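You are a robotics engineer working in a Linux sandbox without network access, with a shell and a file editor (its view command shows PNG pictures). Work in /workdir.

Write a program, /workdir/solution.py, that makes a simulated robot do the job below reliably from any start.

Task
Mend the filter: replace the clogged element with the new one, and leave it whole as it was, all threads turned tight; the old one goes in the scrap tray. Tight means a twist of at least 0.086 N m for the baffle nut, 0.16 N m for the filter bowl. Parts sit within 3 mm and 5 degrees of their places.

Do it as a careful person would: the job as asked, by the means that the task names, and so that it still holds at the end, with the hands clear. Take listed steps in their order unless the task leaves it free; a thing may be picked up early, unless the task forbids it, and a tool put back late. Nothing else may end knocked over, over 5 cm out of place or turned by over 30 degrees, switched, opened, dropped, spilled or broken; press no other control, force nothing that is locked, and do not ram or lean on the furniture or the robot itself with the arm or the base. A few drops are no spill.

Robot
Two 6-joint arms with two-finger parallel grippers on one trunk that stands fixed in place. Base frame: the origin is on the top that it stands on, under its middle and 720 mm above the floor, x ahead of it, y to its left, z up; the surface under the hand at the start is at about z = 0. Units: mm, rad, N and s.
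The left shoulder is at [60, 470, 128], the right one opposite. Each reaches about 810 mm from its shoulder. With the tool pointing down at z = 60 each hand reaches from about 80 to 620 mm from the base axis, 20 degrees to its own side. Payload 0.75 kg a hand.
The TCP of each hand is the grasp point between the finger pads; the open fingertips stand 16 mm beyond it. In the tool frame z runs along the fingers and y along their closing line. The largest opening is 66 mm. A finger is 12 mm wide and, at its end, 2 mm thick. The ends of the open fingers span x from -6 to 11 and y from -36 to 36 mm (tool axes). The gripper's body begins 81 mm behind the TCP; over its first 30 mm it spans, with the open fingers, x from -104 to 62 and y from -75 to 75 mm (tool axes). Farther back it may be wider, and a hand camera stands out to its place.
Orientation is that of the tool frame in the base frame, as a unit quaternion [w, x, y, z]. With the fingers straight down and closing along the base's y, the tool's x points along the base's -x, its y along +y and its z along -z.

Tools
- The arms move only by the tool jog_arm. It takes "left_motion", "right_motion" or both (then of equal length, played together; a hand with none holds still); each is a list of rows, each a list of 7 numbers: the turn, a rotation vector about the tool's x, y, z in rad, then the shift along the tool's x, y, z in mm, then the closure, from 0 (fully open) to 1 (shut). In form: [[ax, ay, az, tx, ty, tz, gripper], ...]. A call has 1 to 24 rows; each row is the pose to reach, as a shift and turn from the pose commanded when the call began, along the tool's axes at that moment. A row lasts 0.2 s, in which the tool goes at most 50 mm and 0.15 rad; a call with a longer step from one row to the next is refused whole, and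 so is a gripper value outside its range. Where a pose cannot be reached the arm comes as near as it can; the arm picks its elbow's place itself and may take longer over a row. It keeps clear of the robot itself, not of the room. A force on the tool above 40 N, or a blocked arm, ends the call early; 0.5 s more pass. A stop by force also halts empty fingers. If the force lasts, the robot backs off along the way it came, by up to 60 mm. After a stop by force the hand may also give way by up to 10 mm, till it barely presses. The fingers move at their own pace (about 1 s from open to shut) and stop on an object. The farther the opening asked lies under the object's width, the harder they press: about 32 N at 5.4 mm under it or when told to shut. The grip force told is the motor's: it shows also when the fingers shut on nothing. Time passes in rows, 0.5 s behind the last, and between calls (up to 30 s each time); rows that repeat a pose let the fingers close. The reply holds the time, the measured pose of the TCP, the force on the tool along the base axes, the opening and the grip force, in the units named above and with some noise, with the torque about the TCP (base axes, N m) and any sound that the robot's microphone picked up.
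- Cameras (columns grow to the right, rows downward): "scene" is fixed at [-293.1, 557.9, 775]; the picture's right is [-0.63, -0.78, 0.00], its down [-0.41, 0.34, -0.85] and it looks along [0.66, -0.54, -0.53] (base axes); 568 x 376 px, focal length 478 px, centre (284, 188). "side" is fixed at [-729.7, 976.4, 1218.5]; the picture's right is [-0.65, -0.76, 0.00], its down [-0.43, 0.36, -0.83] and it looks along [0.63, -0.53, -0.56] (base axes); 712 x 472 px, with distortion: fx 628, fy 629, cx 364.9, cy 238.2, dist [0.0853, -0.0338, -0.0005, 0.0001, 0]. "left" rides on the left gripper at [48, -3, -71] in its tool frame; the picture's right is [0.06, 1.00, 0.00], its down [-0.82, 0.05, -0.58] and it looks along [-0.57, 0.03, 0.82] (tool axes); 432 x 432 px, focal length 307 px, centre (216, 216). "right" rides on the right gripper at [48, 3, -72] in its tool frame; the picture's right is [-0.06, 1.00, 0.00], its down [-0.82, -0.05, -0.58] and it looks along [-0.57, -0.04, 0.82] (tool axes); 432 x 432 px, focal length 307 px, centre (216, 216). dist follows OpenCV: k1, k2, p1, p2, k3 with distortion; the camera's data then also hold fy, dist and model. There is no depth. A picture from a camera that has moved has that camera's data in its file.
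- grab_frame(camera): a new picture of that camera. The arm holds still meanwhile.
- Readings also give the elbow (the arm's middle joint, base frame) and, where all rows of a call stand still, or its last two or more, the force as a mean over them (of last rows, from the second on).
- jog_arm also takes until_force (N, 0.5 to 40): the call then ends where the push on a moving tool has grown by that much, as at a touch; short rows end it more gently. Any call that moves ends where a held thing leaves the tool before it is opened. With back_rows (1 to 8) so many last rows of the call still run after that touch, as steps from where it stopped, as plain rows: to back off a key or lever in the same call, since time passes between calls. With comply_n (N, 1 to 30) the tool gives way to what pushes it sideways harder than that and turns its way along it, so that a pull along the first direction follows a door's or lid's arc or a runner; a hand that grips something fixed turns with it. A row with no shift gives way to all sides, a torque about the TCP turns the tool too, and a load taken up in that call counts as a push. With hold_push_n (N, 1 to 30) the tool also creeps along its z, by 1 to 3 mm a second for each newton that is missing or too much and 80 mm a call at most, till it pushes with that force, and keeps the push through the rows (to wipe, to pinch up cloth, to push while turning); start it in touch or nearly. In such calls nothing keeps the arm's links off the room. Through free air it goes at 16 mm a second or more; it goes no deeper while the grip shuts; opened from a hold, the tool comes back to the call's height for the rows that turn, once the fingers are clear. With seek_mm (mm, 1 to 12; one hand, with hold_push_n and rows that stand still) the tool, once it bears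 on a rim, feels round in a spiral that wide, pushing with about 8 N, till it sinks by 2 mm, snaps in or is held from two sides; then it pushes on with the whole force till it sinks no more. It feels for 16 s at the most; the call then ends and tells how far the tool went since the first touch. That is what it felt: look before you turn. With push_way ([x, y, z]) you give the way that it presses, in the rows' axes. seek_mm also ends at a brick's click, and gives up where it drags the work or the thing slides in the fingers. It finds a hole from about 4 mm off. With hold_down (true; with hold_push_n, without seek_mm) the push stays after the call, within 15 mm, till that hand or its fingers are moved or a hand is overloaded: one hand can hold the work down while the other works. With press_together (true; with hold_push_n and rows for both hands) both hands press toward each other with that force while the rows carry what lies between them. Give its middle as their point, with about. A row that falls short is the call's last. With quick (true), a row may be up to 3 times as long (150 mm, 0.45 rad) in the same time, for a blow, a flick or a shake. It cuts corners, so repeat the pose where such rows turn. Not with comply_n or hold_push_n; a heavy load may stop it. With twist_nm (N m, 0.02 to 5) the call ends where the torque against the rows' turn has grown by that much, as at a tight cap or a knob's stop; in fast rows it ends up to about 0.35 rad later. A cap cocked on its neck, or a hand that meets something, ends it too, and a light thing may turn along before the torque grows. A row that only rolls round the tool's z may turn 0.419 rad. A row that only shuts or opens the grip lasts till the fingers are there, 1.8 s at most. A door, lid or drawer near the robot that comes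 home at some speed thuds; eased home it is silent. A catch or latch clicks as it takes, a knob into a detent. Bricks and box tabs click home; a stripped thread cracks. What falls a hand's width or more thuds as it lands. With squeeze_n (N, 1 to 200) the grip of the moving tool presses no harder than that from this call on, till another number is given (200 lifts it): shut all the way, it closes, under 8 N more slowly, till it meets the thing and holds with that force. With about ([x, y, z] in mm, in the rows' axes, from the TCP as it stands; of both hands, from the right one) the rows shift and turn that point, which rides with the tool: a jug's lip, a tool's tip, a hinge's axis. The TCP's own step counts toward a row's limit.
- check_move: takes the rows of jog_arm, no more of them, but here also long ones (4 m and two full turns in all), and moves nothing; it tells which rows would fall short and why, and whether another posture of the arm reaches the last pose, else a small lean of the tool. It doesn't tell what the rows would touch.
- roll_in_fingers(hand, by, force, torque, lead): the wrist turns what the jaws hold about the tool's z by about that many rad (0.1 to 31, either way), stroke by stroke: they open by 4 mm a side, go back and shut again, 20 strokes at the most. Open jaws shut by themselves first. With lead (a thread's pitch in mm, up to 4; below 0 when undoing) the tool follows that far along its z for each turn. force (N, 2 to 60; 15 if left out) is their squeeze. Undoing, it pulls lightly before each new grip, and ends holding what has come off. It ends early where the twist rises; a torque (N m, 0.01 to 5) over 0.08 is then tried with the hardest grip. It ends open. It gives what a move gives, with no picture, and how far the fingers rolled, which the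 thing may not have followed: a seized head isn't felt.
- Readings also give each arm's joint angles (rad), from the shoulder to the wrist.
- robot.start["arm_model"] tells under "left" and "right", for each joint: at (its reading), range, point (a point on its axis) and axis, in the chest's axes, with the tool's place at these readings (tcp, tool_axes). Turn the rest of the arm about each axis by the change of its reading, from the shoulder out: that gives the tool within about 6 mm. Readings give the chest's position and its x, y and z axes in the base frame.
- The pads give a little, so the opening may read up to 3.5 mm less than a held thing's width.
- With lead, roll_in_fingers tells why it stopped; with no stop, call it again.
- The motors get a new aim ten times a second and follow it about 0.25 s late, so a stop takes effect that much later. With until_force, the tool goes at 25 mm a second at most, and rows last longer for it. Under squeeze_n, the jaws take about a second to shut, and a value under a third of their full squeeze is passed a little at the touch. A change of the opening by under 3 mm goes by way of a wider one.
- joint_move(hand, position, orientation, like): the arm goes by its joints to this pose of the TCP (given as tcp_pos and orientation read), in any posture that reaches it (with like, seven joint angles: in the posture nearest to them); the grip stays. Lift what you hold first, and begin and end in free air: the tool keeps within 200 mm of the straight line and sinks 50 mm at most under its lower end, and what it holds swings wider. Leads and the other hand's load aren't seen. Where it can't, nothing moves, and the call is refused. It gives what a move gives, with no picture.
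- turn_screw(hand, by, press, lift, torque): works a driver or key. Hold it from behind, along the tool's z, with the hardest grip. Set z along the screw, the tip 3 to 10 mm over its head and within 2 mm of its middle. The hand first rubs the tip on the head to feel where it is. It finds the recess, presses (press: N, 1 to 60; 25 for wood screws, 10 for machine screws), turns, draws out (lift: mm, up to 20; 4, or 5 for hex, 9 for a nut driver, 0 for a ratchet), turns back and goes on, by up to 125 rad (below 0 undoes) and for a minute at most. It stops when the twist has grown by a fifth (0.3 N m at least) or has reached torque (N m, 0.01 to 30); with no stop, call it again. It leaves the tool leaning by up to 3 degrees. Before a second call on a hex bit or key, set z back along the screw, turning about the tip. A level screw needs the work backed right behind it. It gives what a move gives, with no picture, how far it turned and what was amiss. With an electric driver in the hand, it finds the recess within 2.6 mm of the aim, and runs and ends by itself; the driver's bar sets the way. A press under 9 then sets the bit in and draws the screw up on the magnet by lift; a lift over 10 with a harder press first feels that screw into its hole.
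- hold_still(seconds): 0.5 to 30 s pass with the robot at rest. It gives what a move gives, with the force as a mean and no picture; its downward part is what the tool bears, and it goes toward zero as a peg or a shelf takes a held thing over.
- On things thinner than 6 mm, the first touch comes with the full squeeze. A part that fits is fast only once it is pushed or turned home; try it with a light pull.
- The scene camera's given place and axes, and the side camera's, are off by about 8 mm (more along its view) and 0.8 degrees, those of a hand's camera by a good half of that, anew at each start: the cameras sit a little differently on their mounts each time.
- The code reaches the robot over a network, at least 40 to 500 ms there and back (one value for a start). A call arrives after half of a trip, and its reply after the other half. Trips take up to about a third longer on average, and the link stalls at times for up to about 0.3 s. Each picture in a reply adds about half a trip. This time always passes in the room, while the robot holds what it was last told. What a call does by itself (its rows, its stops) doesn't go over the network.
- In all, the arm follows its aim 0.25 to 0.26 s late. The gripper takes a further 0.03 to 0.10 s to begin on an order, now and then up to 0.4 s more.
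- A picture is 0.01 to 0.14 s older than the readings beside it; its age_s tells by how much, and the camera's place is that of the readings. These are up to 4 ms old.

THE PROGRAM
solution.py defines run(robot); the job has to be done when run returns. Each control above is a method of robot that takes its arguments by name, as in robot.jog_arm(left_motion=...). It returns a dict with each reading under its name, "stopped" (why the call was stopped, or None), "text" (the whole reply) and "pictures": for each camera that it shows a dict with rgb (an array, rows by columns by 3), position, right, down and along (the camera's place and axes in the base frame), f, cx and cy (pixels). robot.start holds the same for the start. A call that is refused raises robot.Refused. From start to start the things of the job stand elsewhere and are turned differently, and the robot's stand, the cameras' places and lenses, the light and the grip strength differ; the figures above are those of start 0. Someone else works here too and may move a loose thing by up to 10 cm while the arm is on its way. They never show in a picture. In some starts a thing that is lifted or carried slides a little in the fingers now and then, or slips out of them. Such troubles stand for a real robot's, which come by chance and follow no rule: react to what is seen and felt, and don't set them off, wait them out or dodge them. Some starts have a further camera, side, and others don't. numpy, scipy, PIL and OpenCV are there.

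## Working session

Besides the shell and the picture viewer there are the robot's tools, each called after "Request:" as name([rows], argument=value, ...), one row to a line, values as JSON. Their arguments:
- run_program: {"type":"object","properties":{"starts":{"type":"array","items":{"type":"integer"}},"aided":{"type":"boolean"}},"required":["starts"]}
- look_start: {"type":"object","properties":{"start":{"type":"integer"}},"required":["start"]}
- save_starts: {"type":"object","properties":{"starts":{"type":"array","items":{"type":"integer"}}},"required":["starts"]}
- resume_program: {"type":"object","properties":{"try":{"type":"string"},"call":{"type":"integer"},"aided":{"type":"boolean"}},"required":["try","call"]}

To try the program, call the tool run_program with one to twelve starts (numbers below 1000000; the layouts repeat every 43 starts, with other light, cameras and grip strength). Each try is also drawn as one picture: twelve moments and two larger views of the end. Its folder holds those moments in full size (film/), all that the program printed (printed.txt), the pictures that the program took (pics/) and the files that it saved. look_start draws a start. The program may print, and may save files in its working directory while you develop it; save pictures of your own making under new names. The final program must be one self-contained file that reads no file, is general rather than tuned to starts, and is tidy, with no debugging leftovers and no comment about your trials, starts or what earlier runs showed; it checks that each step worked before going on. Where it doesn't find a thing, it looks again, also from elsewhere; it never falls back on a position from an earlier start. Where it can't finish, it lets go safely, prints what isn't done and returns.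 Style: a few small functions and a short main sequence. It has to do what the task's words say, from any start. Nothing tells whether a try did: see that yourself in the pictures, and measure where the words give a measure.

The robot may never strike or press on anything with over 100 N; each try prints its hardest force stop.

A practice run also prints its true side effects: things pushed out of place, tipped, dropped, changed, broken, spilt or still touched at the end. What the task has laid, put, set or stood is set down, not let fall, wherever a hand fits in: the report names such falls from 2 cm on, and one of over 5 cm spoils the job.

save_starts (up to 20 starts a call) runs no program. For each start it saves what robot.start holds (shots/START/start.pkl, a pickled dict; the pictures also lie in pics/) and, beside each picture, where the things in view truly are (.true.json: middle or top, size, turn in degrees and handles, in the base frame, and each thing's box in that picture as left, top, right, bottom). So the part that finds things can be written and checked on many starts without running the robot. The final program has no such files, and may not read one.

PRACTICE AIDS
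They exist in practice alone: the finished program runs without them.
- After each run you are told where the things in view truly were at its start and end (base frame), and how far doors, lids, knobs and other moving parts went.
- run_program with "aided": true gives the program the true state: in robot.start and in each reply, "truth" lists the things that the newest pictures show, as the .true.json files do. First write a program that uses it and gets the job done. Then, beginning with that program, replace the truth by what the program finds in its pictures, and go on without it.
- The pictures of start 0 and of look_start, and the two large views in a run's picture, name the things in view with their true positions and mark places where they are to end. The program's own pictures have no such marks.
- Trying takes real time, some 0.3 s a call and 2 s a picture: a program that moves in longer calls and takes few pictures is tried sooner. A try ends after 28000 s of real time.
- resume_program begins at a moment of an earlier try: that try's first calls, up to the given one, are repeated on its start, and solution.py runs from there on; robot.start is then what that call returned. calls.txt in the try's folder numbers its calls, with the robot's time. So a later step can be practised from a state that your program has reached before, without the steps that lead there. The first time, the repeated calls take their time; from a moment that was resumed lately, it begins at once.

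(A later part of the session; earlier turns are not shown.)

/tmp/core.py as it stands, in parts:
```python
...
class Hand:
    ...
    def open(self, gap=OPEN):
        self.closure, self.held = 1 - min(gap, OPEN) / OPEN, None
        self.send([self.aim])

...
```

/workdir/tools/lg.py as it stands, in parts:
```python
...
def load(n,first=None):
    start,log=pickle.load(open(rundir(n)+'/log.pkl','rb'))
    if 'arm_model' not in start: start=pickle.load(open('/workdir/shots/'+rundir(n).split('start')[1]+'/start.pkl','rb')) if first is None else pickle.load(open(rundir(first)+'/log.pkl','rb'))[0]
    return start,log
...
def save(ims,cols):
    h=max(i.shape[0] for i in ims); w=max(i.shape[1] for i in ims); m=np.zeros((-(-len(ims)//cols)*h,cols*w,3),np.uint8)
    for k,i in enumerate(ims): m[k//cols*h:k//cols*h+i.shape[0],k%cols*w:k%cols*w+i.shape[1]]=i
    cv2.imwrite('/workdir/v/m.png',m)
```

```bash
cd /workdir && cat > /tmp/tr.py <<'P'
import pickle,sys
s,L=pickle.load(open(sys.argv[1]+'/log.pkl','rb'))
idx=[i for i,(n,name,k,o,st) in enumerate(L) if name=='jog_arm' and 'right_motion' in k and len(k['right_motion'])==1 and abs(k['right_motion'][0][2]-0.012)<1e-6]
for n,name,k,o,st in L[idx[0]-8:idx[0]+18]:
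    tr=[(t['yaw'],t['centre'],t['tilt']) for t in o.get('truth') or [] if t['name'] in('baffle nut','element') and 'centre' in t]
    print(n,name,len(k.get('right_motion',[])),o.get('right_joint angles',[0])[-1],o.get('right_finger_gap'),o.get('right_ft_force'),o.get('right_torque'),(o.get('stopped') or '')[:60],tr)
P
python3 /tmp/tr.py runs/041_start56; python3 /tmp/tr.py runs/041_start58
cat > solution.py <<'P'
def show(tag,o):
    tr=[(t['name'],t['yaw'],t['centre'],t['tilt']) for t in o.get('truth') or [] if t['name'] in('baffle nut','element') and 'centre' in t]
    print(tag,o['right_joint angles'][-1],o['right_finger_gap'],o['right_ft_force'],o['right_torque'],(o.get('stopped') or '')[:100],tr)
def run(robot):
    show('start',robot.start)
    for i in range(19):
        show(i,robot.jog_arm(right_motion=[[0,0,0.012,0,0,0,1]]))
P
```

```text
365 jog_arm 24 0.953 26.8 [-4.7, -7.0, -1.3] [0.17, -0.11, 0.05]  [(-118.0, [284.0, -70.0, 74.0], 0), (-6.0, [283.0, -70.0, 103.0], 0)]
366 jog_arm 24 2.852 26.4 [-1.3, -2.9, -0.8] [0.36, -0.14, 0.01]  [(-118.0, [284.0, -70.0, 74.0], 0), (-115.0, [283.0, -70.0, 103.0], 0)]
367 jog_arm 1 2.855 26.4 [2.2, 3.1, -0.3] [-0.28, -0.03, 0.11]  [(-118.0, [284.0, -70.0, 74.0], 0), (-115.0, [283.0, -70.0, 103.0], 0)]
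368 jog_arm 1 2.854 44.8 [2.2, 4.4, 0.1] [-0.1, -0.02, -0.02]  [(-118.0, [284.0, -70.0, 74.0], 0), (-115.0, [283.0, -70.0, 103.0], 0)]
369 jog_arm 19 -2.833 44.8 [4.3, 8.0, 1.5] [-0.24, 0.06, 0.04]  [(-118.0, [284.0, -70.0, 74.0], 0), (-115.0, [283.0, -70.0, 103.0], 0)]
370 jog_arm 1 -2.841 26.8 [-1.3, -2.0, -0.7] [0.28, -0.07, -0.08]  [(-118.0, [284.0, -70.0, 74.0], 0), (-114.0, [283.0, -70.0, 103.0], 0)]
371 jog_arm 24 -0.948 26.8 [-2.5, -2.2, -0.4] [0.35, -0.28, 0.0]  [(-118.0, [284.0, -70.0, 74.0], 0), (137.0, [283.0, -70.0, 102.0], 0)]
372 jog_arm 24 0.565 26.8 [-2.9, -4.6, -0.9] [0.02, -0.17, -0.19] stopped in row 20 (right hand): the torque grew by the amoun [(-118.0, [284.0, -70.0, 74.0], 0), (50.0, [283.0, -70.0, 102.0], 0)]
373 jog_arm 1 0.564 26.8 [-0.9, -1.4, 0.4] [0.15, -0.12, 0.02]  [(-118.0, [284.0, -70.0, 74.0], 0), (50.0, [283.0, -70.0, 102.0], 0)]
374 jog_arm 1 0.564 26.8 [0.0, -2.2, -0.3] [0.13, -0.07, 0.06]  [(-118.0, [284.0, -70.0, 74.0], 0), (50.0, [283.0, -70.0, 102.0], 0)]
375 jog_arm 1 0.571 26.8 [0.3, -1.1, -0.9] [0.12, -0.07, 0.14]  [(-118.0, [284.0, -70.0, 74.0], 0), (50.0, [283.0, -70.0, 102.0], 0)]
376 jog_arm 1 0.583 26.8 [0.9, 3.5, -0.7] [-0.04, 0.01, 0.18]  [(-118.0, [284.0, -70.0, 74.0], 0), (49.0, [283.0, -70.0, 102.0], 0)]
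377 jog_arm 1 0.593 26.8 [-2.0, -3.3, -0.1] [0.18, -0.16, 0.2]  [(-118.0, [284.0, -70.0, 74.0], 0), (48.0, [283.0, -70.0, 102.0], 0)]
378 jog_arm 1 0.606 26.8 [1.8, 3.5, 0.2] [-0.05, 0.03, 0.19]  [(-118.0, [284.0, -70.0, 74.0], 0), (48.0, [283.0, -70.0, 102.0], 0)]
379 jog_arm 1 0.614 26.8 [-1.1, -2.5, 0.1] [0.18, -0.16, 0.24]  [(-118.0, [284.0, -70.0, 74.0], 0), (47.0, [283.0, -70.0, 102.0], 0)]
380 jog_arm 1 0.618 26.8 [6.6, 11.8, 3.2] [-0.67, -0.03, 0.28]  [(-118.0, [284.0, -70.0, 74.0], 0), (47.0, [283.0, -70.0, 102.0], 0)]
381 jog_arm 1 0.625 46.8 [5.9, 10.6, 1.8] [-0.27, 0.07, 0.11]  [(-118.0, [284.0, -70.0, 74.0], 0), (47.0, [283.0, -70.0, 102.0], 0)]
382 jog_arm 5 0.627 46.8 [-0.6, -0.4, -6.3] [0.27, -0.13, -0.03]  [(-118.0, [284.0, -70.0, 74.0], 0), (47.0, [283.0, -70.0, 102.0], 0)]
383 jog_arm 1 0.625 65.6 [0.5, 2.5, -4.7] [0.15, -0.19, -0.03]  [(-118.0, [284.0, -70.0, 74.0], 0), (47.0, [283.0, -70.0, 102.0], 0)]
384 jog_arm 9 -0.003 65.6 [-6.9, -11.7, -3.0] [0.31, -0.1, -0.03]  [(-118.0, [284.0, -70.0, 74.0], 0), (47.0, [283.0, -70.0, 102.0], 0)]
385 jog_arm 3 -0.003 65.6 [-3.7, -5.4, 0.1] [-0.21, 0.21, -0.04]  [(-118.0, [284.0, -70.0, 74.0], 0), (47.0, [283.0, -70.0, 102.0], 0)]
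386 jog_arm 3 -0.003 65.6 [-3.9, -8.2, -1.5] [0.05, 0.07, -0.04]  [(-118.0, [284.0, -70.0, 74.0], 0), (47.0, [283.0, -70.0, 102.0], 0)]
387 jog_arm 2 -0.005 65.6 [-3.6, -7.7, -1.5] [0.09, 0.05, -0.01]  [(-118.0, [284.0, -70.0, 74.0], 0), (47.0, [283.0, -70.0, 102.0], 0)]
388 grab_frame 0 0 None None None  [(-118.0, [284.0, -70.0, 74.0], 0), (47.0, [283.0, -70.0, 102.0], 0)]
389 jog_arm 3 -0.007 65.6 [-0.2, -0.8, -6.2] [0.23, -0.11, 0.02]  [(-118.0, [284.0, -70.0, 74.0], 0), (47.0, [283.0, -70.0, 102.0], 0)]
390 jog_arm 9 0.0 65.6 [6.5, 8.0, 1.3] [0.24, -0.14, 0.01]  [(-118.0, [284.0, -70.0, 74.0], 0), (47.0, [283.0, -70.0, 102.0], 0)]
352 jog_arm 24 0.946 26.0 [0.3, 1.2, 0.1] [0.08, 0.16, 0.05]  [(69.0, [284.0, -120.0, 74.0], 0), (-12.0, [283.0, -120.0, 103.0], 0)]
353 jog_arm 24 2.85 26.0 [3.4, 6.3, 5.0] [-0.17, 0.32, 0.04]  [(69.0, [284.0, -120.0, 74.0], 0), (-122.0, [283.0, -120.0, 103.0], 0)]
354 jog_arm 1 2.852 26.0 [-0.4, -1.4, 0.0] [0.06, 0.04, 0.03]  [(69.0, [284.0, -120.0, 74.0], 0), (-122.0, [283.0, -120.0, 103.0], 0)]
355 jog_arm 1 2.852 44.1 [-0.5, -0.6, -1.0] [-0.11, 0.1, -0.02]  [(69.0, [284.0, -120.0, 74.0], 0), (-122.0, [283.0, -120.0, 103.0], 0)]
356 jog_arm 19 -2.838 44.1 [1.6, 2.8, 1.2] [-0.26, 0.08, -0.03]  [(69.0, [284.0, -120.0, 74.0], 0), (-122.0, [283.0, -120.0, 103.0], 0)]
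357 jog_arm 1 -2.843 26.2 [1.4, 3.2, 0.4] [-0.31, 0.04, -0.04]  [(69.0, [284.0, -120.0, 74.0], 0), (-121.0, [283.0, -120.0, 103.0], 0)]
358 jog_arm 24 -0.953 26.2 [-2.1, -2.0, -0.8] [0.2, 0.04, 0.08]  [(69.0, [284.0, -120.0, 74.0], 0), (130.0, [283.0, -120.0, 102.0], 0)]
359 jog_arm 24 0.82 26.2 [-2.2, -3.1, -0.2] [0.26, -0.26, -0.19] stopped in row 23 (right hand): the torque grew by the amoun [(69.0, [284.0, -120.0, 74.0], 0), (28.0, [283.0, -120.0, 102.0], 0)]
360 jog_arm 1 0.819 26.2 [-2.3, -2.9, 0.2] [0.45, -0.24, 0.02]  [(69.0, [284.0, -120.0, 74.0], 0), (28.0, [283.0, -120.0, 102.0], 0)]
361 jog_arm 1 0.819 26.2 [-1.5, -4.0, 0.4] [0.35, -0.21, 0.08]  [(69.0, [284.0, -120.0, 74.0], 0), (28.0, [283.0, -120.0, 102.0], 0)]
362 jog_arm 1 0.827 26.0 [-1.9, -2.8, 0.2] [0.29, -0.18, 0.25]  [(69.0, [284.0, -120.0, 74.0], 0), (27.0, [283.0, -120.0, 102.0], 0)]
363 jog_arm 1 0.838 26.2 [-0.8, -4.5, -0.2] [0.41, -0.18, 0.23]  [(69.0, [284.0, -120.0, 74.0], 0), (27.0, [283.0, -120.0, 102.0], 0)]
364 jog_arm 1 0.843 26.2 [4.3, 4.4, 0.2] [0.14, 0.22, 0.22]  [(69.0, [284.0, -120.0, 74.0], 0), (26.0, [283.0, -120.0, 102.0], 0)]
365 jog_arm 1 0.843 46.2 [-2.4, -3.0, -1.6] [0.09, -0.15, 0.04]  [(69.0, [284.0, -120.0, 74.0], 0), (26.0, [283.0, -120.0, 102.0], 0)]
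366 jog_arm 5 0.848 46.2 [-0.6, 0.2, -6.6] [0.26, -0.17, 0.01]  [(69.0, [284.0, -120.0, 74.0], 0), (26.0, [283.0, -120.0, 102.0], 0)]
367 jog_arm 1 0.848 65.9 [0.4, 0.8, -6.3] [0.19, -0.18, -0.03]  [(69.0, [284.0, -120.0, 74.0], 0), (26.0, [283.0, -120.0, 102.0], 0)]
368 jog_arm 11 0.0 65.9 [-0.2, -1.2, -6.5] [0.24, -0.08, -0.09]  [(69.0, [284.0, -120.0, 74.0], 0), (26.0, [283.0, -120.0, 102.0], 0)]
369 jog_arm 2 0.0 65.9 [-0.1, -1.8, -6.0] [0.23, -0.04, -0.07]  [(69.0, [284.0, -120.0, 74.0], 0), (26.0, [283.0, -120.0, 102.0], 0)]
370 grab_frame 0 0 None None None  [(69.0, [284.0, -120.0, 74.0], 0), (26.0, [283.0, -120.0, 102.0], 0)]
371 jog_arm 3 -0.007 65.9 [-0.2, 0.3, -7.5] [0.25, -0.14, 0.0]  [(69.0, [284.0, -120.0, 74.0], 0), (26.0, [283.0, -120.0, 102.0], 0)]
372 jog_arm 11 0.016 65.9 [3.0, 9.1, 2.0] [0.27, -0.08, 0.02]  [(69.0, [284.0, -120.0, 74.0], 0), (26.0, [283.0, -120.0, 102.0], 0)]
373 jog_arm 2 0.017 65.9 [2.4, 8.4, 0.3] [0.2, -0.1, 0.05]  [(69.0, [284.0, -120.0, 74.0], 0), (26.0, [283.0, -120.0, 102.0], 0)]
374 grab_frame 0 0 None None None  [(69.0, [284.0, -120.0, 74.0], 0), (26.0, [283.0, -120.0, 102.0], 0)]
375 jog_arm 1 0.017 65.9 [1.5, 8.2, 1.0] [0.19, -0.09, 0.01]  [(69.0, [284.0, -120.0, 74.0], 0), (26.0, [283.0, -120.0, 102.0], 0)]
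376 jog_arm 24 -2.251 65.9 [-2.6, -7.8, -3.7] [-0.05, -0.07, 0.0]  [(69.0, [284.0, -120.0, 74.0], 0), (26.0, [283.0, -120.0, 102.0], 0)]
377 jog_arm 7 -2.843 65.9 [-1.6, -8.2, -2.9] [-0.06, -0.02, -0.02]  [(69.0, [284.0, -120.0, 74.0], 0), (26.0, [283.0, -120.0, 102.0], 0)]
```

Request:
resume_program(try="043_start73421", call=400, aided=true)

```text
start 73421: the program ran to its end; ended at 827 s after 19 calls; force stops 0; side effects: af baffle is still touched; picture: runs/044_start73421/film.png
truly, at the start (base frame, mm): element middle [393.0, -80.0, 20.0], turned -30.0 degrees; baffle nut middle [283.0, -70.0, 102.0], turned -90.0 degrees; filter bowl middle [283.0, -70.0, 89.0], turned -90.0 degrees; clogged element middle [283.0, -70.0, 74.0], turned -90.0 degrees; scrap tray top [328.0, -340.0, 4.0], turned -90.0 degrees; finished rotor middle [318.0, 490.0, 95.0], turned -90.0 degrees; steel hub middle [458.0, 571.0, 28.0], turned -90.0 degrees; scrap tray middle [328.0, -340.0, 10.0], turned -90.0 degrees; moulded carrier middle [428.0, 320.0, 24.0], turned -90.0 degrees; leaflet middle [631.0, 530.0, 133.0], turned -90.0 degrees; aluminium sleeve middle [283.0, 320.0, 21.0], turned -90.0 degrees; yellow tray middle [308.0, 680.0, 10.0], turned -90.0 degrees
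truly, at the end (base frame, mm): element middle [284.0, -70.0, 74.0], turned 34.0 degrees; baffle nut middle [283.0, -70.0, 102.0], turned 82.0 degrees; filter bowl middle [194.0, -207.0, 47.0], turned 135.0 degrees; clogged element middle [332.0, -338.0, 24.0], turned -126.0 degrees; scrap tray top [328.0, -340.0, 4.0], turned -90.0 degrees; finished rotor middle [318.0, 490.0, 95.0], turned -90.0 degrees; steel hub middle [458.0, 571.0, 28.0], turned -90.0 degrees; scrap tray middle [328.0, -340.0, 10.0], turned -90.0 degrees; moulded carrier middle [428.0, 320.0, 24.0], turned -90.0 degrees; leaflet middle [631.0, 530.0, 133.0], turned -90.0 degrees; aluminium sleeve middle [283.0, 320.0, 21.0], turned -90.0 degrees; leaflet middle [629.0, -104.0, 133.0], turned -87.0 degrees; yellow tray middle [308.0, 680.0, 10.0], turned -90.0 degrees
nut', 86.0, [283.0, -70.0, 102.0], 0)]
2 0.749 27.0 [-1.2, -2.9, -0.2] [0.2, -0.07, 0.16]  [('element', 34.0, [284.0, -70.0, 74.0], 0), ('baffle nut', 85.0, [283.0, -70.0, 102.0], 0)]
3 0.763 27.0 [-3.6, -6.2, 0.0] [0.17, -0.19, 0.15]  [('element', 34.0, [284.0, -70.0, 74.0], 0), ('baffle nut', 85.0, [283.0, -70.0, 102.0], 0)]
4 0.778 26.8 [3.2, 5.6, 6.0] [-0.29, 0.21, 0.15]  [('element', 34.0, [284.0, -70.0, 74.0], 0), ('baffle nut', 85.0, [283.0, -70.0, 102.0], 0)]
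5 0.784 26.8 [-4.2, -7.3, 0.7] [0.21, -0.19, 0.13]  [('element', 34.0, [284.0, -70.0, 74.0], 0), ('baffle nut', 85.0, [283.0, -70.0, 102.0], 0)]
6 0.805 26.6 [-4.3, -5.5, 0.4] [0.17, -0.21, 0.07]  [('element', 34.0, [284.0, -70.0, 74.0], 0), ('baffle nut', 85.0, [283.0, -70.0, 102.0], 0)]
7 0.812 26.4 [1.8, 3.0, 3.3] [-0.17, 0.25, 0.15]  [('element', 34.0, [284.0, -70.0, 74.0], 0), ('baffle nut', 85.0, [283.0, -70.0, 102.0], 0)]
8 0.831 26.4 [2.8, 3.7, 3.7] [-0.27, 0.21, 0.13]  [('element', 34.0, [284.0, -70.0, 74.0], 0), ('baffle nut', 85.0, [283.0, -70.0, 102.0], 0)]
9 0.84 26.4 [3.3, 3.7, 3.0] [-0.21, 0.24, 0.15]  [('element', 34.0, [284.0, -70.0, 74.0], 0), ('baffle nut', 85.0, [283.0, -70.0, 102.0], 0)]
10 0.845 26.4 [-1.3, -2.0, -0.2] [0.24, -0.11, 0.15]  [('element', 34.0, [284.0, -70.0, 74.0], 0), ('baffle nut', 85.0, [283.0, -70.0, 102.0], 0)]
11 0.857 26.4 [-5.5, -9.1, -0.1] [0.3, -0.12, 0.16]  [('element', 34.0, [284.0, -70.0, 74.0], 0), ('baffle nut', 85.0, [283.0, -70.0, 102.0], 0)]
12 0.869 26.4 [-3.1, -4.3, 0.3] [0.15, -0.05, 0.18]  [('element', 34.0, [284.0, -70.0, 74.0], 0), ('baffle nut', 84.0, [283.0, -70.0, 102.0], 0)]
13 0.883 26.2 [-3.0, -5.6, 0.2] [0.25, -0.22, 0.19]  [('element', 34.0, [284.0, -70.0, 74.0], 0), ('baffle nut', 84.0, [283.0, -70.0, 102.0], 0)]
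14 0.895 26.2 [2.6, 4.3, 3.6] [-0.21, 0.26, 0.21]  [('element', 34.0, [284.0, -70.0, 74.0], 0), ('baffle nut', 84.0, [283.0, -70.0, 102.0], 0)]
15 0.908 26.2 [-2.9, -6.4, -0.7] [0.23, -0.16, 0.16]  [('element', 34.0, [284.0, -70.0, 74.0], 0), ('baffle nut', 83.0, [283.0, -70.0, 102.0], 0)]
16 0.918 26.2 [0.4, 1.8, -0.3] [0.09, -0.11, 0.26]  [('element', 34.0, [284.0, -70.0, 74.0], 0), ('baffle nut', 83.0, [283.0, -70.0, 102.0], 0)]
17 0.927 26.2 [2.0, 2.2, -0.1] [0.09, -0.08, 0.23]  [('element', 34.0, [284.0, -70.0, 74.0], 0), ('baffle nut', 82.0, [283.0, -70.0, 102.0], 0)]
18 0.935 26.2 [1.9, 3.4, 2.7] [-0.14, 0.05, 0.26]  [('element', 34.0, [284.0, -70.0, 74.0], 0), ('baffle nut', 82.0, [283.0, -70.0, 102.0], 0)]
```

```bash
cd /workdir && cat > solution.py <<'P'
def run(robot):
    out=[]
    for i in range(60):
        o=robot.jog_arm(right_motion=[[0,0,-0.012 if i<40 else -0.08,0,0,0,1]])
        y={t['name']:t['yaw'] for t in o.get('truth') or [] if 'centre' in t}
        out.append('%d:%.2f'%(y['baffle nut' if o['right_finger_gap']<40 else 'filter bowl'],o['right_torque'][2]))
    print(' '.join(out))
P
```

```text
(no output)
```

Request:
resume_program(try="043_start73421", call=419, aided=true)

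```text
start 73421: the program ran to its end; ended at 887 s after 60 calls; force stops 0; side effects: af baffle is still touched; picture: runs/045_start73421/film.png
truly, at the start (base frame, mm): element middle [393.0, -80.0, 20.0], turned -30.0 degrees; baffle nut middle [283.0, -70.0, 102.0], turned -90.0 degrees; filter bowl middle [283.0, -70.0, 89.0], turned -90.0 degrees; clogged element middle [283.0, -70.0, 74.0], turned -90.0 degrees; scrap tray top [328.0, -340.0, 4.0], turned -90.0 degrees; finished rotor middle [318.0, 490.0, 95.0], turned -90.0 degrees; steel hub middle [458.0, 571.0, 28.0], turned -90.0 degrees; scrap tray middle [328.0, -340.0, 10.0], turned -90.0 degrees; moulded carrier middle [428.0, 320.0, 24.0], turned -90.0 degrees; leaflet middle [631.0, 530.0, 133.0], turned -90.0 degrees; aluminium sleeve middle [283.0, 320.0, 21.0], turned -90.0 degrees; yellow tray middle [308.0, 680.0, 10.0], turned -90.0 degrees
truly, at the end (base frame, mm): element middle [284.0, -70.0, 74.0], turned 34.0 degrees; baffle nut middle [283.0, -70.0, 102.0], turned -159.0 degrees; filter bowl middle [194.0, -207.0, 47.0], turned 135.0 degrees; clogged element middle [332.0, -338.0, 24.0], turned -126.0 degrees; scrap tray top [328.0, -340.0, 4.0], turned -90.0 degrees; finished rotor middle [318.0, 490.0, 95.0], turned -90.0 degrees; steel hub middle [458.0, 571.0, 28.0], turned -90.0 degrees; scrap tray middle [328.0, -340.0, 10.0], turned -90.0 degrees; moulded carrier middle [428.0, 320.0, 24.0], turned -90.0 degrees; leaflet middle [631.0, 530.0, 133.0], turned -90.0 degrees; aluminium sleeve middle [283.0, 320.0, 21.0], turned -90.0 degrees; leaflet middle [629.0, -104.0, 133.0], turned -87.0 degrees; yellow tray middle [308.0, 680.0,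 10.0], turned -90.0 degrees
82:0.12 82:-0.10 82:-0.25 83:-0.21 84:-0.22 85:-0.20 85:-0.23 86:-0.19 87:-0.17 88:-0.16 88:-0.18 89:-0.14 89:-0.13 90:-0.14 91:-0.17 92:-0.12 93:-0.10 93:-0.12 94:-0.11 94:-0.12 95:-0.10 96:-0.12 97:-0.12 97:-0.11 98:-0.13 99:-0.09 99:-0.07 100:-0.13 101:-0.07 102:-0.09 102:-0.10 103:-0.10 104:-0.07 104:-0.06 105:0.02 106:-0.06 106:-0.04 107:-0.04 108:-0.08 109:-0.09 114:-0.02 118:-0.06 122:-0.06 127:-0.09 131:-0.10 136:-0.04 141:-0.04 146:0.01 150:-0.03 154:-0.02 159:-0.05 164:-0.04 168:-0.01 173:-0.01 177:-0.09 -178:-0.03 -173:0.02 -169:-0.07 -164:-0.06 -160:-0.02
```

Request:
resume_program(try="043_start73421", call=512, aided=true)

```text
start 73421: the program ran to its end; ended at 1058 s after 60 calls; force stops 0; side effects: af bowl is still touched; picture: runs/046_start73421/film.png
truly, at the start (base frame, mm): element middle [393.0, -80.0, 20.0], turned -30.0 degrees; baffle nut middle [283.0, -70.0, 102.0], turned -90.0 degrees; filter bowl middle [283.0, -70.0, 89.0], turned -90.0 degrees; clogged element middle [283.0, -70.0, 74.0], turned -90.0 degrees; scrap tray top [328.0, -340.0, 4.0], turned -90.0 degrees; finished rotor middle [318.0, 490.0, 95.0], turned -90.0 degrees; steel hub middle [458.0, 571.0, 28.0], turned -90.0 degrees; scrap tray middle [328.0, -340.0, 10.0], turned -90.0 degrees; moulded carrier middle [428.0, 320.0, 24.0], turned -90.0 degrees; leaflet middle [631.0, 530.0, 133.0], turned -90.0 degrees; aluminium sleeve middle [283.0, 320.0, 21.0], turned -90.0 degrees; yellow tray middle [308.0, 680.0, 10.0], turned -90.0 degrees
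truly, at the end (base frame, mm): element middle [284.0, -70.0, 74.0], turned 34.0 degrees; baffle nut middle [283.0, -70.0, 102.0], turned 82.0 degrees; filter bowl middle [283.0, -70.0, 89.0], turned -145.0 degrees; clogged element middle [332.0, -338.0, 24.0], turned -126.0 degrees; scrap tray top [328.0, -340.0, 4.0], turned -90.0 degrees; finished rotor middle [318.0, 490.0, 95.0], turned -90.0 degrees; steel hub middle [458.0, 571.0, 28.0], turned -90.0 degrees; scrap tray middle [328.0, -340.0, 10.0], turned -90.0 degrees; moulded carrier middle [428.0, 320.0, 24.0], turned -90.0 degrees; leaflet middle [631.0, 530.0, 133.0], turned -90.0 degrees; aluminium sleeve middle [283.0, 320.0, 21.0], turned -90.0 degrees; leaflet middle [629.0, -104.0, 133.0], turned -87.0 degrees; yellow tray middle [308.0, 680.0, 10.0], turned -90.0 degrees
132:0.41 132:0.27 132:0.12 132:-0.11 132:-0.19 132:-0.35 133:-0.32 134:-0.35 134:-0.35 135:-0.34 136:-0.31 136:-0.33 137:-0.32 138:-0.33 138:-0.32 139:-0.29 140:-0.33 141:-0.32 141:-0.29 142:-0.29 143:-0.29 143:-0.27 144:-0.28 145:-0.28 146:-0.28 146:-0.25 147:-0.27 148:-0.25 148:-0.27 149:-0.21 150:-0.22 151:-0.22 151:-0.18 152:-0.18 153:-0.18 154:-0.19 154:-0.15 155:-0.16 156:-0.12 156:-0.09 161:-0.09 166:-0.10 170:-0.13 175:-0.08 180:0.00 -176:-0.10 -171:-0.04 -167:-0.05 -162:-0.03 -158:-0.07 -153:-0.03 -149:-0.04 -147:-0.07 -147:-0.10 -146:-0.03 -146:-0.09 -146:-0.10 -146:-0.12 -145:-0.08 -145:-0.08
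```

```bash
cd /workdir && tools/final.sh && cmp solution.py runs/043_start123/solution.py && echo same
```

```text
unused ['_', 'run'] lines 1229 longest 131
undefined set()
1203:            print(f"Mishap with the {part.name}: {trouble}.")
1224:        print("The filter is mended.")
1226:        print(f"Stopped: {trouble}. Not done: {', '.join(step[2] for step in steps)}.")
same
```

Request:
run_program(starts=[216,3098,10454,27181,31415,161803,271828,333337,577215,654321,707106,888001], aided=false)

```text
start 216: the program ran to its end; ended at 841 s after 452 calls; force stops 0; side effects: none; picture: runs/047_start216/film.png
truly, at the start (base frame, mm): element middle [317.0, 53.0, 20.0], turned -35.0 degrees; baffle nut middle [283.0, -70.0, 102.0], turned -90.0 degrees; filter bowl middle [283.0, -70.0, 89.0], turned -90.0 degrees; clogged element middle [283.0, -70.0, 74.0], turned -90.0 degrees; scrap tray top [364.0, -209.0, 4.0], turned -81.0 degrees; finished rotor middle [318.0, 490.0, 95.0], turned -90.0 degrees; steel hub middle [458.0, 571.0, 28.0], turned -90.0 degrees; scrap tray middle [364.0, -209.0, 10.0], turned -81.0 degrees; moulded carrier middle [428.0, 320.0, 24.0], turned -90.0 degrees; leaflet middle [631.0, 530.0, 133.0], turned -90.0 degrees; aluminium sleeve middle [283.0, 320.0, 21.0], turned -90.0 degrees; leaflet middle [572.0, -166.0, 133.0], turned -85.0 degrees; yellow tray middle [308.0, 680.0, 10.0], turned -90.0 degrees
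truly, at the end (base frame, mm): element middle [284.0, -70.0, 74.0], turned -3.0 degrees; baffle nut middle [283.0, -70.0, 102.0], turned 17.0 degrees; filter bowl middle [283.0, -70.0, 89.0], turned 165.0 degrees; clogged element middle [369.0, -209.0, 24.0], turned -79.0 degrees; scrap tray top [364.0, -209.0, 4.0], turned -81.0 degrees; finished rotor middle [318.0, 490.0, 95.0], turned -90.0 degrees; scrap tray middle [364.0, -209.0, 10.0], turned -81.0 degrees; steel hub middle [458.0, 571.0, 28.0], turned -90.0 degrees; moulded carrier middle [428.0, 320.0, 24.0], turned -90.0 degrees; leaflet middle [631.0, 530.0, 133.0], turned -90.0 degrees; aluminium sleeve middle [283.0, 320.0, 21.0], turned -90.0 degrees; leaflet middle [572.0, -166.0, 133.0], turned -85.0 degrees; yellow tray middle [308.0, 680.0, 10.0], turned -90.0 degrees
The filter is mended.

start 3098: the program ran to its end; ended at 928 s after 480 calls; force stops 0; side effects: none; picture: runs/047_start3098/film.png
truly, at the start (base frame, mm): element middle [297.0, 61.0, 20.0], turned -74.0 degrees; baffle nut middle [283.0, -70.0, 102.0], turned -90.0 degrees; filter bowl middle [283.0, -70.0, 89.0], turned -90.0 degrees; clogged element middle [283.0, -70.0, 74.0], turned -90.0 degrees; scrap tray top [274.0, -204.0, 4.0], turned -2.0 degrees; scrap tray middle [274.0, -204.0, 10.0], turned -2.0 degrees; leaflet middle [532.0, 14.0, 133.0], turned -78.0 degrees; aluminium sleeve middle [283.0, 320.0, 21.0], turned -90.0 degrees; moulded carrier middle [428.0, 320.0, 24.0], turned -90.0 degrees
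truly, at the end (base frame, mm): element middle [284.0, -70.0, 74.0], turned -53.0 degrees; baffle nut middle [283.0, -70.0, 102.0], turned 20.0 degrees; filter bowl middle [283.0, -70.0, 89.0], turned 152.0 degrees; clogged element middle [279.0, -202.0, 24.0], turned -100.0 degrees; scrap tray top [274.0, -204.0, 4.0], turned -2.0 degrees; finished rotor middle [318.0, 490.0, 95.0], turned -90.0 degrees; scrap tray middle [274.0, -204.0, 10.0], turned -2.0 degrees; leaflet middle [532.0, 14.0, 133.0], turned -78.0 degrees; steel hub middle [458.0, 571.0, 28.0], turned -90.0 degrees; aluminium sleeve middle [283.0, 320.0, 21.0], turned -90.0 degrees; moulded carrier middle [428.0, 320.0, 24.0], turned -90.0 degrees; leaflet middle [632.0, 530.0, 133.0], turned -90.0 degrees
The filter is mended.

start 10454: the program ran to its end; ended at 956 s after 491 calls; force stops 0; side effects: none; picture: runs/047_start10454/film.png
truly, at the start (base frame, mm): element middle [320.0, -147.0, 20.0], turned -79.0 degrees; baffle nut middle [233.0, -20.0, 102.0], turned -90.0 degrees; filter bowl middle [233.0, -20.0, 89.0], turned -90.0 degrees; clogged element middle [233.0, -20.0, 74.0], turned -90.0 degrees; scrap tray top [158.0, -169.0, 4.0], turned -169.0 degrees; finished rotor middle [268.0, 540.0, 95.0], turned -90.0 degrees; aluminium sleeve middle [233.0, 370.0, 21.0], turned -90.0 degrees; moulded carrier middle [378.0, 370.0, 24.0], turned -90.0 degrees; steel hub middle [408.0, 621.0, 28.0], turned -90.0 degrees; leaflet middle [582.0, 580.0, 133.0], turned -90.0 degrees; yellow tray middle [258.0, 730.0, 10.0], turned -90.0 degrees
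truly, at the end (base frame, mm): element middle [234.0, -20.0, 74.0], turned -61.0 degrees; baffle nut middle [233.0, -20.0, 102.0], turned -5.0 degrees; filter bowl middle [233.0, -20.0, 89.0], turned 169.0 degrees; clogged element middle [163.0, -167.0, 24.0], turned -89.0 degrees; scrap tray top [158.0, -169.0, 4.0], turned -169.0 degrees; finished rotor middle [268.0, 540.0, 95.0], turned -90.0 degrees; scrap tray middle [158.0, -169.0, 10.0], turned -169.0 degrees; aluminium sleeve middle [233.0, 370.0, 21.0], turned -90.0 degrees; moulded carrier middle [378.0, 370.0, 24.0], turned -90.0 degrees; leaflet middle [526.0, -142.0, 133.0], turned -93.0 degrees; steel hub middle [408.0, 621.0, 28.0], turned -90.0 degrees; leaflet middle [582.0, 580.0, 133.0], turned -90.0 degrees; yellow tray middle [258.0, 730.0, 10.0], turned -90.0 degrees
The filter is mended.

start 27181: the program ran to its end; ended at 849 s after 477 calls; force stops 0; side effects: none; picture: runs/047_start27181/film.png
truly, at the start (base frame, mm): element middle [320.0, -147.0, 20.0], turned -79.0 degrees; baffle nut middle [233.0, -20.0, 102.0], turned -90.0 degrees; filter bowl middle [233.0, -20.0, 89.0], turned -90.0 degrees; clogged element middle [233.0, -20.0, 74.0], turned -90.0 degrees; scrap tray top [158.0, -169.0, 4.0], turned -169.0 degrees; finished rotor middle [268.0, 540.0, 95.0], turned -90.0 degrees; aluminium sleeve middle [233.0, 370.0, 21.0], turned -90.0 degrees; moulded carrier middle [378.0, 370.0, 24.0], turned -90.0 degrees; steel hub middle [408.0, 621.0, 28.0], turned -90.0 degrees; leaflet middle [582.0, 580.0, 133.0], turned -90.0 degrees; yellow tray middle [258.0, 730.0, 10.0], turned -90.0 degrees
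truly, at the end (base frame, mm): element middle [233.0, -19.0, 74.0], turned -61.0 degrees; baffle nut middle [233.0, -20.0, 102.0], turned 21.0 degrees; filter bowl middle [233.0, -20.0, 89.0], turned 169.0 degrees; clogged element middle [164.0, -166.0, 24.0], turned -88.0 degrees; scrap tray top [158.0, -169.0, 4.0], turned -169.0 degrees; finished rotor middle [268.0, 540.0, 95.0], turned -90.0 degrees; scrap tray middle [158.0, -169.0, 10.0], turned -169.0 degrees; aluminium sleeve middle [233.0, 370.0, 21.0], turned -90.0 degrees; leaflet middle [526.0, -142.0, 133.0], turned -93.0 degrees; moulded carrier middle [378.0, 370.0, 24.0], turned -90.0 degrees; steel hub middle [408.0, 621.0, 28.0], turned -90.0 degrees; leaflet middle [582.0, 580.0, 133.0], turned -90.0 degrees; yellow tray middle [258.0, 730.0, 10.0], turned -90.0 degrees
The filter is mended.

start 31415: the program ran to its end; ended at 845 s after 468 calls; force stops 0; side effects: none; picture: runs/047_start31415/film.png
truly, at the start (base frame, mm): element middle [280.0, -150.0, 20.0], turned -123.0 degrees; baffle nut middle [233.0, -20.0, 102.0], turned -90.0 degrees; filter bowl middle [233.0, -20.0, 89.0], turned -90.0 degrees; clogged element middle [233.0, -20.0, 74.0], turned -90.0 degrees; scrap tray top [278.0, -290.0, 4.0], turned -90.0 degrees; finished rotor middle [268.0, 540.0, 95.0], turned -90.0 degrees; aluminium sleeve middle [233.0, 370.0, 21.0], turned -90.0 degrees; moulded carrier middle [378.0, 370.0, 24.0], turned -90.0 degrees; steel hub middle [408.0, 621.0, 28.0], turned -90.0 degrees; scrap tray middle [278.0, -290.0, 10.0], turned -90.0 degrees; leaflet middle [582.0, 580.0, 133.0], turned -90.0 degrees; yellow tray middle [258.0, 730.0, 10.0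], turned -90.0 degrees
truly, at the end (base frame, mm): element middle [233.0, -20.0, 74.0], turned -110.0 degrees; baffle nut middle [233.0, -20.0, 102.0], turned 17.0 degrees; filter bowl middle [233.0, -20.0, 89.0], turned 174.0 degrees; clogged element middle [283.0, -290.0, 24.0], turned -121.0 degrees; scrap tray top [278.0, -290.0, 4.0], turned -90.0 degrees; finished rotor middle [268.0, 540.0, 95.0], turned -90.0 degrees; aluminium sleeve middle [233.0, 370.0, 21.0], turned -90.0 degrees; moulded carrier middle [378.0, 370.0, 24.0], turned -90.0 degrees; scrap tray middle [278.0, -290.0, 10.0], turned -90.0 degrees; steel hub middle [408.0, 621.0, 28.0], turned -90.0 degrees; leaflet middle [592.0, -61.0, 133.0], turned -90.0 degrees; leaflet middle [582.0, 580.0, 133.0], turned -90.0 degrees; yellow tray middle [258.0, 730.0, 10.0], turned -90.0 degrees
The filter is mended.

start 161803: the program ran to its end; ended at 831 s after 465 calls; force stops 0; side effects: none; picture: runs/047_start161803/film.png
truly, at the start (base frame, mm): element middle [262.0, 32.0, 20.0], turned -79.0 degrees; baffle nut middle [283.0, -70.0, 102.0], turned -90.0 degrees; filter bowl middle [283.0, -70.0, 89.0], turned -90.0 degrees; clogged element middle [283.0, -70.0, 74.0], turned -90.0 degrees; scrap tray top [328.0, -340.0, 4.0], turned -90.0 degrees; finished rotor middle [318.0, 490.0, 95.0], turned -90.0 degrees; aluminium sleeve middle [283.0, 320.0, 21.0], turned -90.0 degrees; steel hub middle [458.0, 571.0, 28.0], turned -90.0 degrees; scrap tray middle [328.0, -340.0, 10.0], turned -90.0 degrees; moulded carrier middle [428.0, 320.0, 24.0], turned -90.0 degrees; leaflet middle [533.0, -94.0, 133.0], turned -97.0 degrees; yellow tray middle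 [308.0, 680.0, 10.0], turned -90.0 degrees; leaflet middle [631.0, 530.0, 133.0], turned -90.0 degrees
truly, at the end (base frame, mm): element middle [283.0, -69.0, 74.0], turned -85.0 degrees; baffle nut middle [283.0, -70.0, 102.0], turned 17.0 degrees; filter bowl middle [283.0, -70.0, 89.0], turned 171.0 degrees; clogged element middle [331.0, -337.0, 24.0], turned -159.0 degrees; scrap tray top [328.0, -340.0, 4.0], turned -90.0 degrees; finished rotor middle [318.0, 490.0, 95.0], turned -90.0 degrees; leaflet middle [533.0, -94.0, 133.0], turned -97.0 degrees; aluminium sleeve middle [283.0, 320.0, 21.0], turned -90.0 degrees; scrap tray middle [328.0, -340.0, 10.0], turned -90.0 degrees; steel hub middle [458.0, 571.0, 28.0], turned -90.0 degrees; moulded carrier middle [428.0, 320.0, 24.0], turned -90.0 degrees; yellow tray middle [308.0, 680.0, 10.0], turned -90.0 degrees; leaflet middle [631.0, 530.0, 133.0], turned -90.0 degrees
The filter is mended.

start 271828: the program ran to its end; ended at 837 s after 472 calls; force stops 0; side effects: none; picture: runs/047_start271828/film.png
truly, at the start (base frame, mm): element middle [280.0, -150.0, 20.0], turned -123.0 degrees; baffle nut middle [233.0, -20.0, 102.0], turned -90.0 degrees; filter bowl middle [233.0, -20.0, 89.0], turned -90.0 degrees; clogged element middle [233.0, -20.0, 74.0], turned -90.0 degrees; scrap tray top [278.0, -290.0, 4.0], turned -90.0 degrees; finished rotor middle [268.0, 540.0, 95.0], turned -90.0 degrees; aluminium sleeve middle [233.0, 370.0, 21.0], turned -90.0 degrees; moulded carrier middle [378.0, 370.0, 24.0], turned -90.0 degrees; steel hub middle [408.0, 621.0, 28.0], turned -90.0 degrees; scrap tray middle [278.0, -290.0, 10.0], turned -90.0 degrees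; leaflet middle [582.0, 580.0, 133.0], turned -90.0 degrees; yellow tray middle [258.0, 730.0, 10.0], turned -90.0 degrees
truly, at the end (base frame, mm): element middle [234.0, -20.0, 74.0], turned -110.0 degrees; baffle nut middle [233.0, -20.0, 102.0], turned 4.0 degrees; filter bowl middle [233.0, -20.0, 89.0], turned 169.0 degrees; clogged element middle [282.0, -292.0, 24.0], turned -122.0 degrees; scrap tray top [278.0, -290.0, 4.0], turned -90.0 degrees; finished rotor middle [268.0, 540.0, 95.0], turned -90.0 degrees; aluminium sleeve middle [233.0, 370.0, 21.0], turned -90.0 degrees; moulded carrier middle [378.0, 370.0, 24.0], turned -90.0 degrees; scrap tray middle [278.0, -290.0, 10.0], turned -90.0 degrees; steel hub middle [408.0, 621.0, 28.0], turned -90.0 degrees; leaflet middle [592.0, -61.0, 133.0], turned -90.0 degrees; leaflet middle [582.0, 580.0, 133.0], turned -90.0 degrees; yellow tray middle [258.0, 730.0, 10.0], turned -90.0 degrees
The filter is mended.

start 333337: the program ran to its end; ended at 853 s after 462 calls; force stops 0; side effects: none; picture: runs/047_start333337/film.png
truly, at the start (base frame, mm): element middle [317.0, 52.0, 20.0], turned -35.0 degrees; baffle nut middle [283.0, -70.0, 102.0], turned -90.0 degrees; filter bowl middle [283.0, -70.0, 89.0], turned -90.0 degrees; clogged element middle [283.0, -70.0, 74.0], turned -90.0 degrees; scrap tray top [364.0, -209.0, 4.0], turned -82.0 degrees; scrap tray middle [364.0, -209.0, 10.0], turned -82.0 degrees; leaflet middle [571.0, -166.0, 133.0], turned -85.0 degrees; aluminium sleeve middle [283.0, 320.0, 21.0], turned -90.0 degrees; moulded carrier middle [428.0, 320.0, 24.0], turned -90.0 degrees
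truly, at the end (base frame, mm): element middle [284.0, -70.0, 74.0], turned -4.0 degrees; baffle nut middle [283.0, -70.0, 102.0], turned 15.0 degrees; filter bowl middle [283.0, -70.0, 89.0], turned 166.0 degrees; clogged element middle [369.0, -210.0, 24.0], turned -94.0 degrees; scrap tray top [364.0, -209.0, 4.0], turned -81.0 degrees; finished rotor middle [318.0, 490.0, 95.0], turned -90.0 degrees; scrap tray middle [364.0, -209.0, 10.0], turned -81.0 degrees; leaflet middle [571.0, -166.0, 133.0], turned -85.0 degrees; steel hub middle [458.0, 571.0, 28.0], turned -90.0 degrees; aluminium sleeve middle [283.0, 320.0, 21.0], turned -90.0 degrees; moulded carrier middle [428.0, 320.0, 24.0], turned -90.0 degrees; leaflet middle [632.0, 530.0, 133.0], turned -90.0 degrees; yellow tray middle [308.0, 680.0, 10.0], turned -90.0 degrees
The filter is mended.

start 577215: the program ran to its end; ended at 812 s after 463 calls; force stops 0; side effects: none; picture: runs/047_start577215/film.png
truly, at the start (base frame, mm): element middle [122.0, -193.0, 20.0], turned -31.0 degrees; baffle nut middle [283.0, -70.0, 102.0], turned -90.0 degrees; filter bowl middle [283.0, -70.0, 89.0], turned -90.0 degrees; clogged element middle [283.0, -70.0, 74.0], turned -90.0 degrees; scrap tray top [328.0, -340.0, 4.0], turned -90.0 degrees; finished rotor middle [318.0, 490.0, 95.0], turned -90.0 degrees; steel hub middle [458.0, 571.0, 28.0], turned -90.0 degrees; scrap tray middle [328.0, -340.0, 10.0], turned -90.0 degrees; moulded carrier middle [428.0, 320.0, 24.0], turned -90.0 degrees; leaflet middle [632.0, 530.0, 133.0], turned -90.0 degrees; aluminium sleeve middle [283.0, 320.0, 21.0], turned -90.0 degrees; yellow tray middle [308.0, 680.0, 10.0],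 turned -90.0 degrees
truly, at the end (base frame, mm): element middle [283.0, -69.0, 74.0], turned -45.0 degrees; baffle nut middle [283.0, -70.0, 102.0], turned 16.0 degrees; filter bowl middle [283.0, -70.0, 89.0], turned 169.0 degrees; clogged element middle [331.0, -338.0, 24.0], turned -125.0 degrees; scrap tray top [328.0, -340.0, 4.0], turned -90.0 degrees; finished rotor middle [318.0, 490.0, 95.0], turned -90.0 degrees; steel hub middle [458.0, 571.0, 28.0], turned -90.0 degrees; moulded carrier middle [428.0, 320.0, 24.0], turned -90.0 degrees; leaflet middle [632.0, 530.0, 133.0], turned -90.0 degrees; aluminium sleeve middle [283.0, 320.0, 21.0], turned -90.0 degrees; leaflet middle [592.0, -48.0, 133.0], turned -93.0 degrees; scrap tray middle [328.0, -340.0, 10.0], turned -90.0 degrees; yellow tray middle [308.0, 680.0, 10.0], turned -90.0 degrees
The filter is mended.

start 654321: the program ran to its end; ended at 876 s after 491 calls; force stops 0; side effects: none; picture: runs/047_start654321/film.png
truly, at the start (base frame, mm): element middle [139.0, -130.0, 20.0], turned 169.0 degrees; baffle nut middle [233.0, -70.0, 102.0], turned -90.0 degrees; filter bowl middle [233.0, -70.0, 89.0], turned -90.0 degrees; clogged element middle [233.0, -70.0, 74.0], turned -90.0 degrees; scrap tray top [278.0, -340.0, 4.0], turned -90.0 degrees; finished rotor middle [268.0, 490.0, 95.0], turned -90.0 degrees; steel hub middle [408.0, 571.0, 28.0], turned -90.0 degrees; aluminium sleeve middle [233.0, 320.0, 21.0], turned -90.0 degrees; scrap tray middle [278.0, -340.0, 10.0], turned -90.0 degrees; moulded carrier middle [378.0, 320.0, 24.0], turned -90.0 degrees; leaflet middle [582.0, 530.0, 133.0], turned -90.0 degrees; yellow tray middle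 [258.0, 680.0, 10.0], turned -90.0 degrees; leaflet middle [467.0, -159.0, 133.0], turned -92.0 degrees
truly, at the end (base frame, mm): element middle [234.0, -70.0, 74.0], turned 169.0 degrees; baffle nut middle [233.0, -70.0, 102.0], turned -2.0 degrees; filter bowl middle [233.0, -70.0, 89.0], turned 167.0 degrees; clogged element middle [283.0, -339.0, 24.0], turned -93.0 degrees; scrap tray top [279.0, -340.0, 4.0], turned -90.0 degrees; finished rotor middle [268.0, 490.0, 95.0], turned -90.0 degrees; leaflet middle [467.0, -159.0, 133.0], turned -92.0 degrees; steel hub middle [408.0, 571.0, 28.0], turned -90.0 degrees; scrap tray middle [279.0, -340.0, 10.0], turned -90.0 degrees; aluminium sleeve middle [233.0, 320.0, 21.0], turned -90.0 degrees; moulded carrier middle [378.0, 320.0, 24.0], turned -90.0 degrees; leaflet middle [582.0, 530.0, 133.0], turned -90.0 degrees; yellow tray middle [258.0, 680.0, 10.0], turned -90.0 degrees
The filter is mended.

start 707106: the program ran to its end; ended at 807 s after 463 calls; force stops 0; side effects: none; picture: runs/047_start707106/film.png
truly, at the start (base frame, mm): element middle [163.0, -69.0, 20.0], turned 126.0 degrees; baffle nut middle [283.0, -70.0, 102.0], turned -90.0 degrees; filter bowl middle [283.0, -70.0, 89.0], turned -90.0 degrees; clogged element middle [283.0, -70.0, 74.0], turned -90.0 degrees; scrap tray top [377.0, -204.0, 4.0], turned 145.0 degrees; finished rotor middle [318.0, 490.0, 95.0], turned -90.0 degrees; steel hub middle [458.0, 571.0, 28.0], turned -90.0 degrees; moulded carrier middle [428.0, 320.0, 24.0], turned -90.0 degrees; leaflet middle [631.0, 530.0, 133.0], turned -90.0 degrees; scrap tray middle [377.0, -204.0, 10.0], turned 145.0 degrees; aluminium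 sleeve middle [283.0, 320.0, 21.0], turned -90.0 degrees; yellow tray middle [308.0, 680.0, 10.0], turned -90.0 degrees; leaflet middle [597.0, -184.0, 133.0], turned -86.0 degrees
truly, at the end (base frame, mm): element middle [283.0, -69.0, 74.0], turned 137.0 degrees; baffle nut middle [283.0, -70.0, 102.0], turned 21.0 degrees; filter bowl middle [283.0, -70.0, 89.0], turned 169.0 degrees; clogged element middle [384.0, -200.0, 24.0], turned -111.0 degrees; scrap tray top [377.0, -204.0, 4.0], turned 145.0 degrees; finished rotor middle [318.0, 490.0, 95.0], turned -90.0 degrees; scrap tray middle [377.0, -204.0, 10.0], turned 145.0 degrees; steel hub middle [458.0, 571.0, 28.0], turned -90.0 degrees; moulded carrier middle [428.0, 320.0, 24.0], turned -90.0 degrees; leaflet middle [631.0, 530.0, 133.0], turned -90.0 degrees; aluminium sleeve middle [283.0, 320.0, 21.0], turned -90.0 degrees; leaflet middle [597.0, -184.0, 133.0], turned -86.0 degrees; yellow tray middle [308.0, 680.0, 10.0], turned -90.0 degrees
The filter is mended.

start 888001: the program ran to its end; ended at 824 s after 487 calls; force stops 0; side effects: none; picture: runs/047_start888001/film.png
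truly, at the start (base frame, mm): element middle [243.0, -160.0, 20.0], turned -125.0 degrees; baffle nut middle [283.0, -20.0, 102.0], turned -90.0 degrees; filter bowl middle [283.0, -20.0, 89.0], turned -90.0 degrees; clogged element middle [283.0, -20.0, 74.0], turned -90.0 degrees; scrap tray top [328.0, -290.0, 4.0], turned -90.0 degrees; finished rotor middle [318.0, 540.0, 95.0], turned -90.0 degrees; moulded carrier middle [428.0, 370.0, 24.0], turned -90.0 degrees; steel hub middle [458.0, 621.0, 28.0], turned -90.0 degrees; aluminium sleeve middle [283.0, 370.0, 21.0], turned -90.0 degrees; leaflet middle [631.0, 580.0, 133.0], turned -90.0 degrees; scrap tray middle [328.0, -290.0, 10.0], turned -90.0 degrees; yellow tray middle [308.0, 730.0, 10.0], turned -90.0 degrees; leaflet middle [576.0, -121.0, 133.0], turned -106.0 degrees
truly, at the end (base frame, mm): element middle [284.0, -20.0, 74.0], turned 112.0 degrees; baffle nut middle [283.0, -20.0, 102.0], turned 22.0 degrees; filter bowl middle [283.0, -20.0, 89.0], turned 168.0 degrees; clogged element middle [332.0, -290.0, 24.0], turned -103.0 degrees; scrap tray top [328.0, -290.0, 4.0], turned -90.0 degrees; finished rotor middle [318.0, 540.0, 95.0], turned -90.0 degrees; moulded carrier middle [428.0, 370.0, 24.0], turned -90.0 degrees; steel hub middle [458.0, 621.0, 28.0], turned -90.0 degrees; aluminium sleeve middle [283.0, 370.0, 21.0], turned -90.0 degrees; leaflet middle [631.0, 580.0, 133.0], turned -90.0 degrees; leaflet middle [576.0, -121.0, 133.0], turned -106.0 degrees; scrap tray middle [328.0, -290.0, 10.0], turned -90.0 degrees; yellow tray middle [308.0, 730.0, 10.0], turned -90.0 degrees
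The filter is mended.
```

```bash
cd /workdir && cmp solution.py runs/047_start216/solution.py && echo same; grep -nE "open\(['\"f]|pickle|truth|#D|time\." solution.py; sed -n 52,150p runs/043_start73421/calls.txt | awk '{printf "%s:%s%s ",$1,$2,($4=="grab_frame"?"G":"")}'; echo; ls runs/043_start73421/pics | grep png | tr '\n' ' '; python3 - <<'P'
import glob
from PIL import Image, ImageDraw
fs=sorted(f for f in glob.glob('/workdir/runs/043_start73421/pics/*right*.png'))[17:25]
im=Image.new('RGB',(4*300,2*300))
for i,f in enumerate(fs):
    t=Image.open(f).convert('RGB').resize((300,300)); ImageDraw.Draw(t).text((3,3),f.split('/')[-1],fill=(255,255,0)); im.paste(t,(i%4*300,i//4*300))
im.save('/workdir/v/slip73421.png')
P
```

```text
same
52:107.3 53:109.3 54:110.8 55:112.2 56:113.3 57:113.6G 58:114.9 59:115.9 60:118.7 61:121.9 62:123.3 63:125.2 64:130.0 65:131.0 66:132.2 67:137.0 68:138.4 69:139.8 70:141.2 71:142.7 72:144.3 73:146.0 74:150.8 75:151.8 76:153.1 77:157.8 78:159.6 79:164.4 80:165.9 81:167.5 82:170.8 83:171.8 84:173.6 85:176.4 86:177.4 87:183.1 88:185.4 89:186.8 90:187.9 91:188.2G 92:189.6 93:190.6 94:191.6 95:194.8 96:196.2 97:197.6 98:199.3 99:200.3 100:201.5 101:204.3 102:205.3 103:206.7 104:207.8 105:208.1G 106:209.5 107:210.5 108:213.3 109:216.6 110:218.0 111:219.8 112:224.6 113:226.3 114:229.2 115:230.4 116:230.7G 117:233.7 118:235.7 119:236.9 120:237.2G 121:239.6 122:241.1 123:242.4 124:243.8 125:245.4 126:246.9 127:248.3 128:249.7 129:250.8 130:251.1G 131:252.6 132:253.7 133:256.5 134:257.5 135:259.4 136:265.0 137:267.2 138:268.6 139:269.8 140:270.1G 141:271.5 142:273.1 143:275.9 144:277.9 145:279.1 146:283.9 147:284.9 148:286.3 149:290.9 150:292.3 
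000_left.png 000_right.png 000_scene.png 000_side.png 003_right.png 008_right.png 012_right.png 016_right.png 020_right.png 024_right.png 028_right.png 032_right.png 036_right.png 039_right.png 043_right.png 047_right.png 050_right.png 054_right.png 058_right.png 062_right.png 066_right.png 073_right.png 115_right.png 131_right.png 144_right.png 148_right.png 159_right.png 170_right.png 221_right.png 225_right.png 235_right.png 246_right.png 256_right.png 260_right.png 273_right.png 281_right.png 284_right.png 287_right.png 294_right.png 299_right.png 304_right.png 308_right.png 335_right.png 343_right.png 347_right.png 354_right.png 359_right.png 362_right.png 368_right.png 372_right.png 377_right.png 381_right.png 393_right.png 477_right.png 480_right.png 483_right.png 492_right.png 496_right.png 501_right.png 506_right.png 521_right.png 574_right.png 
```

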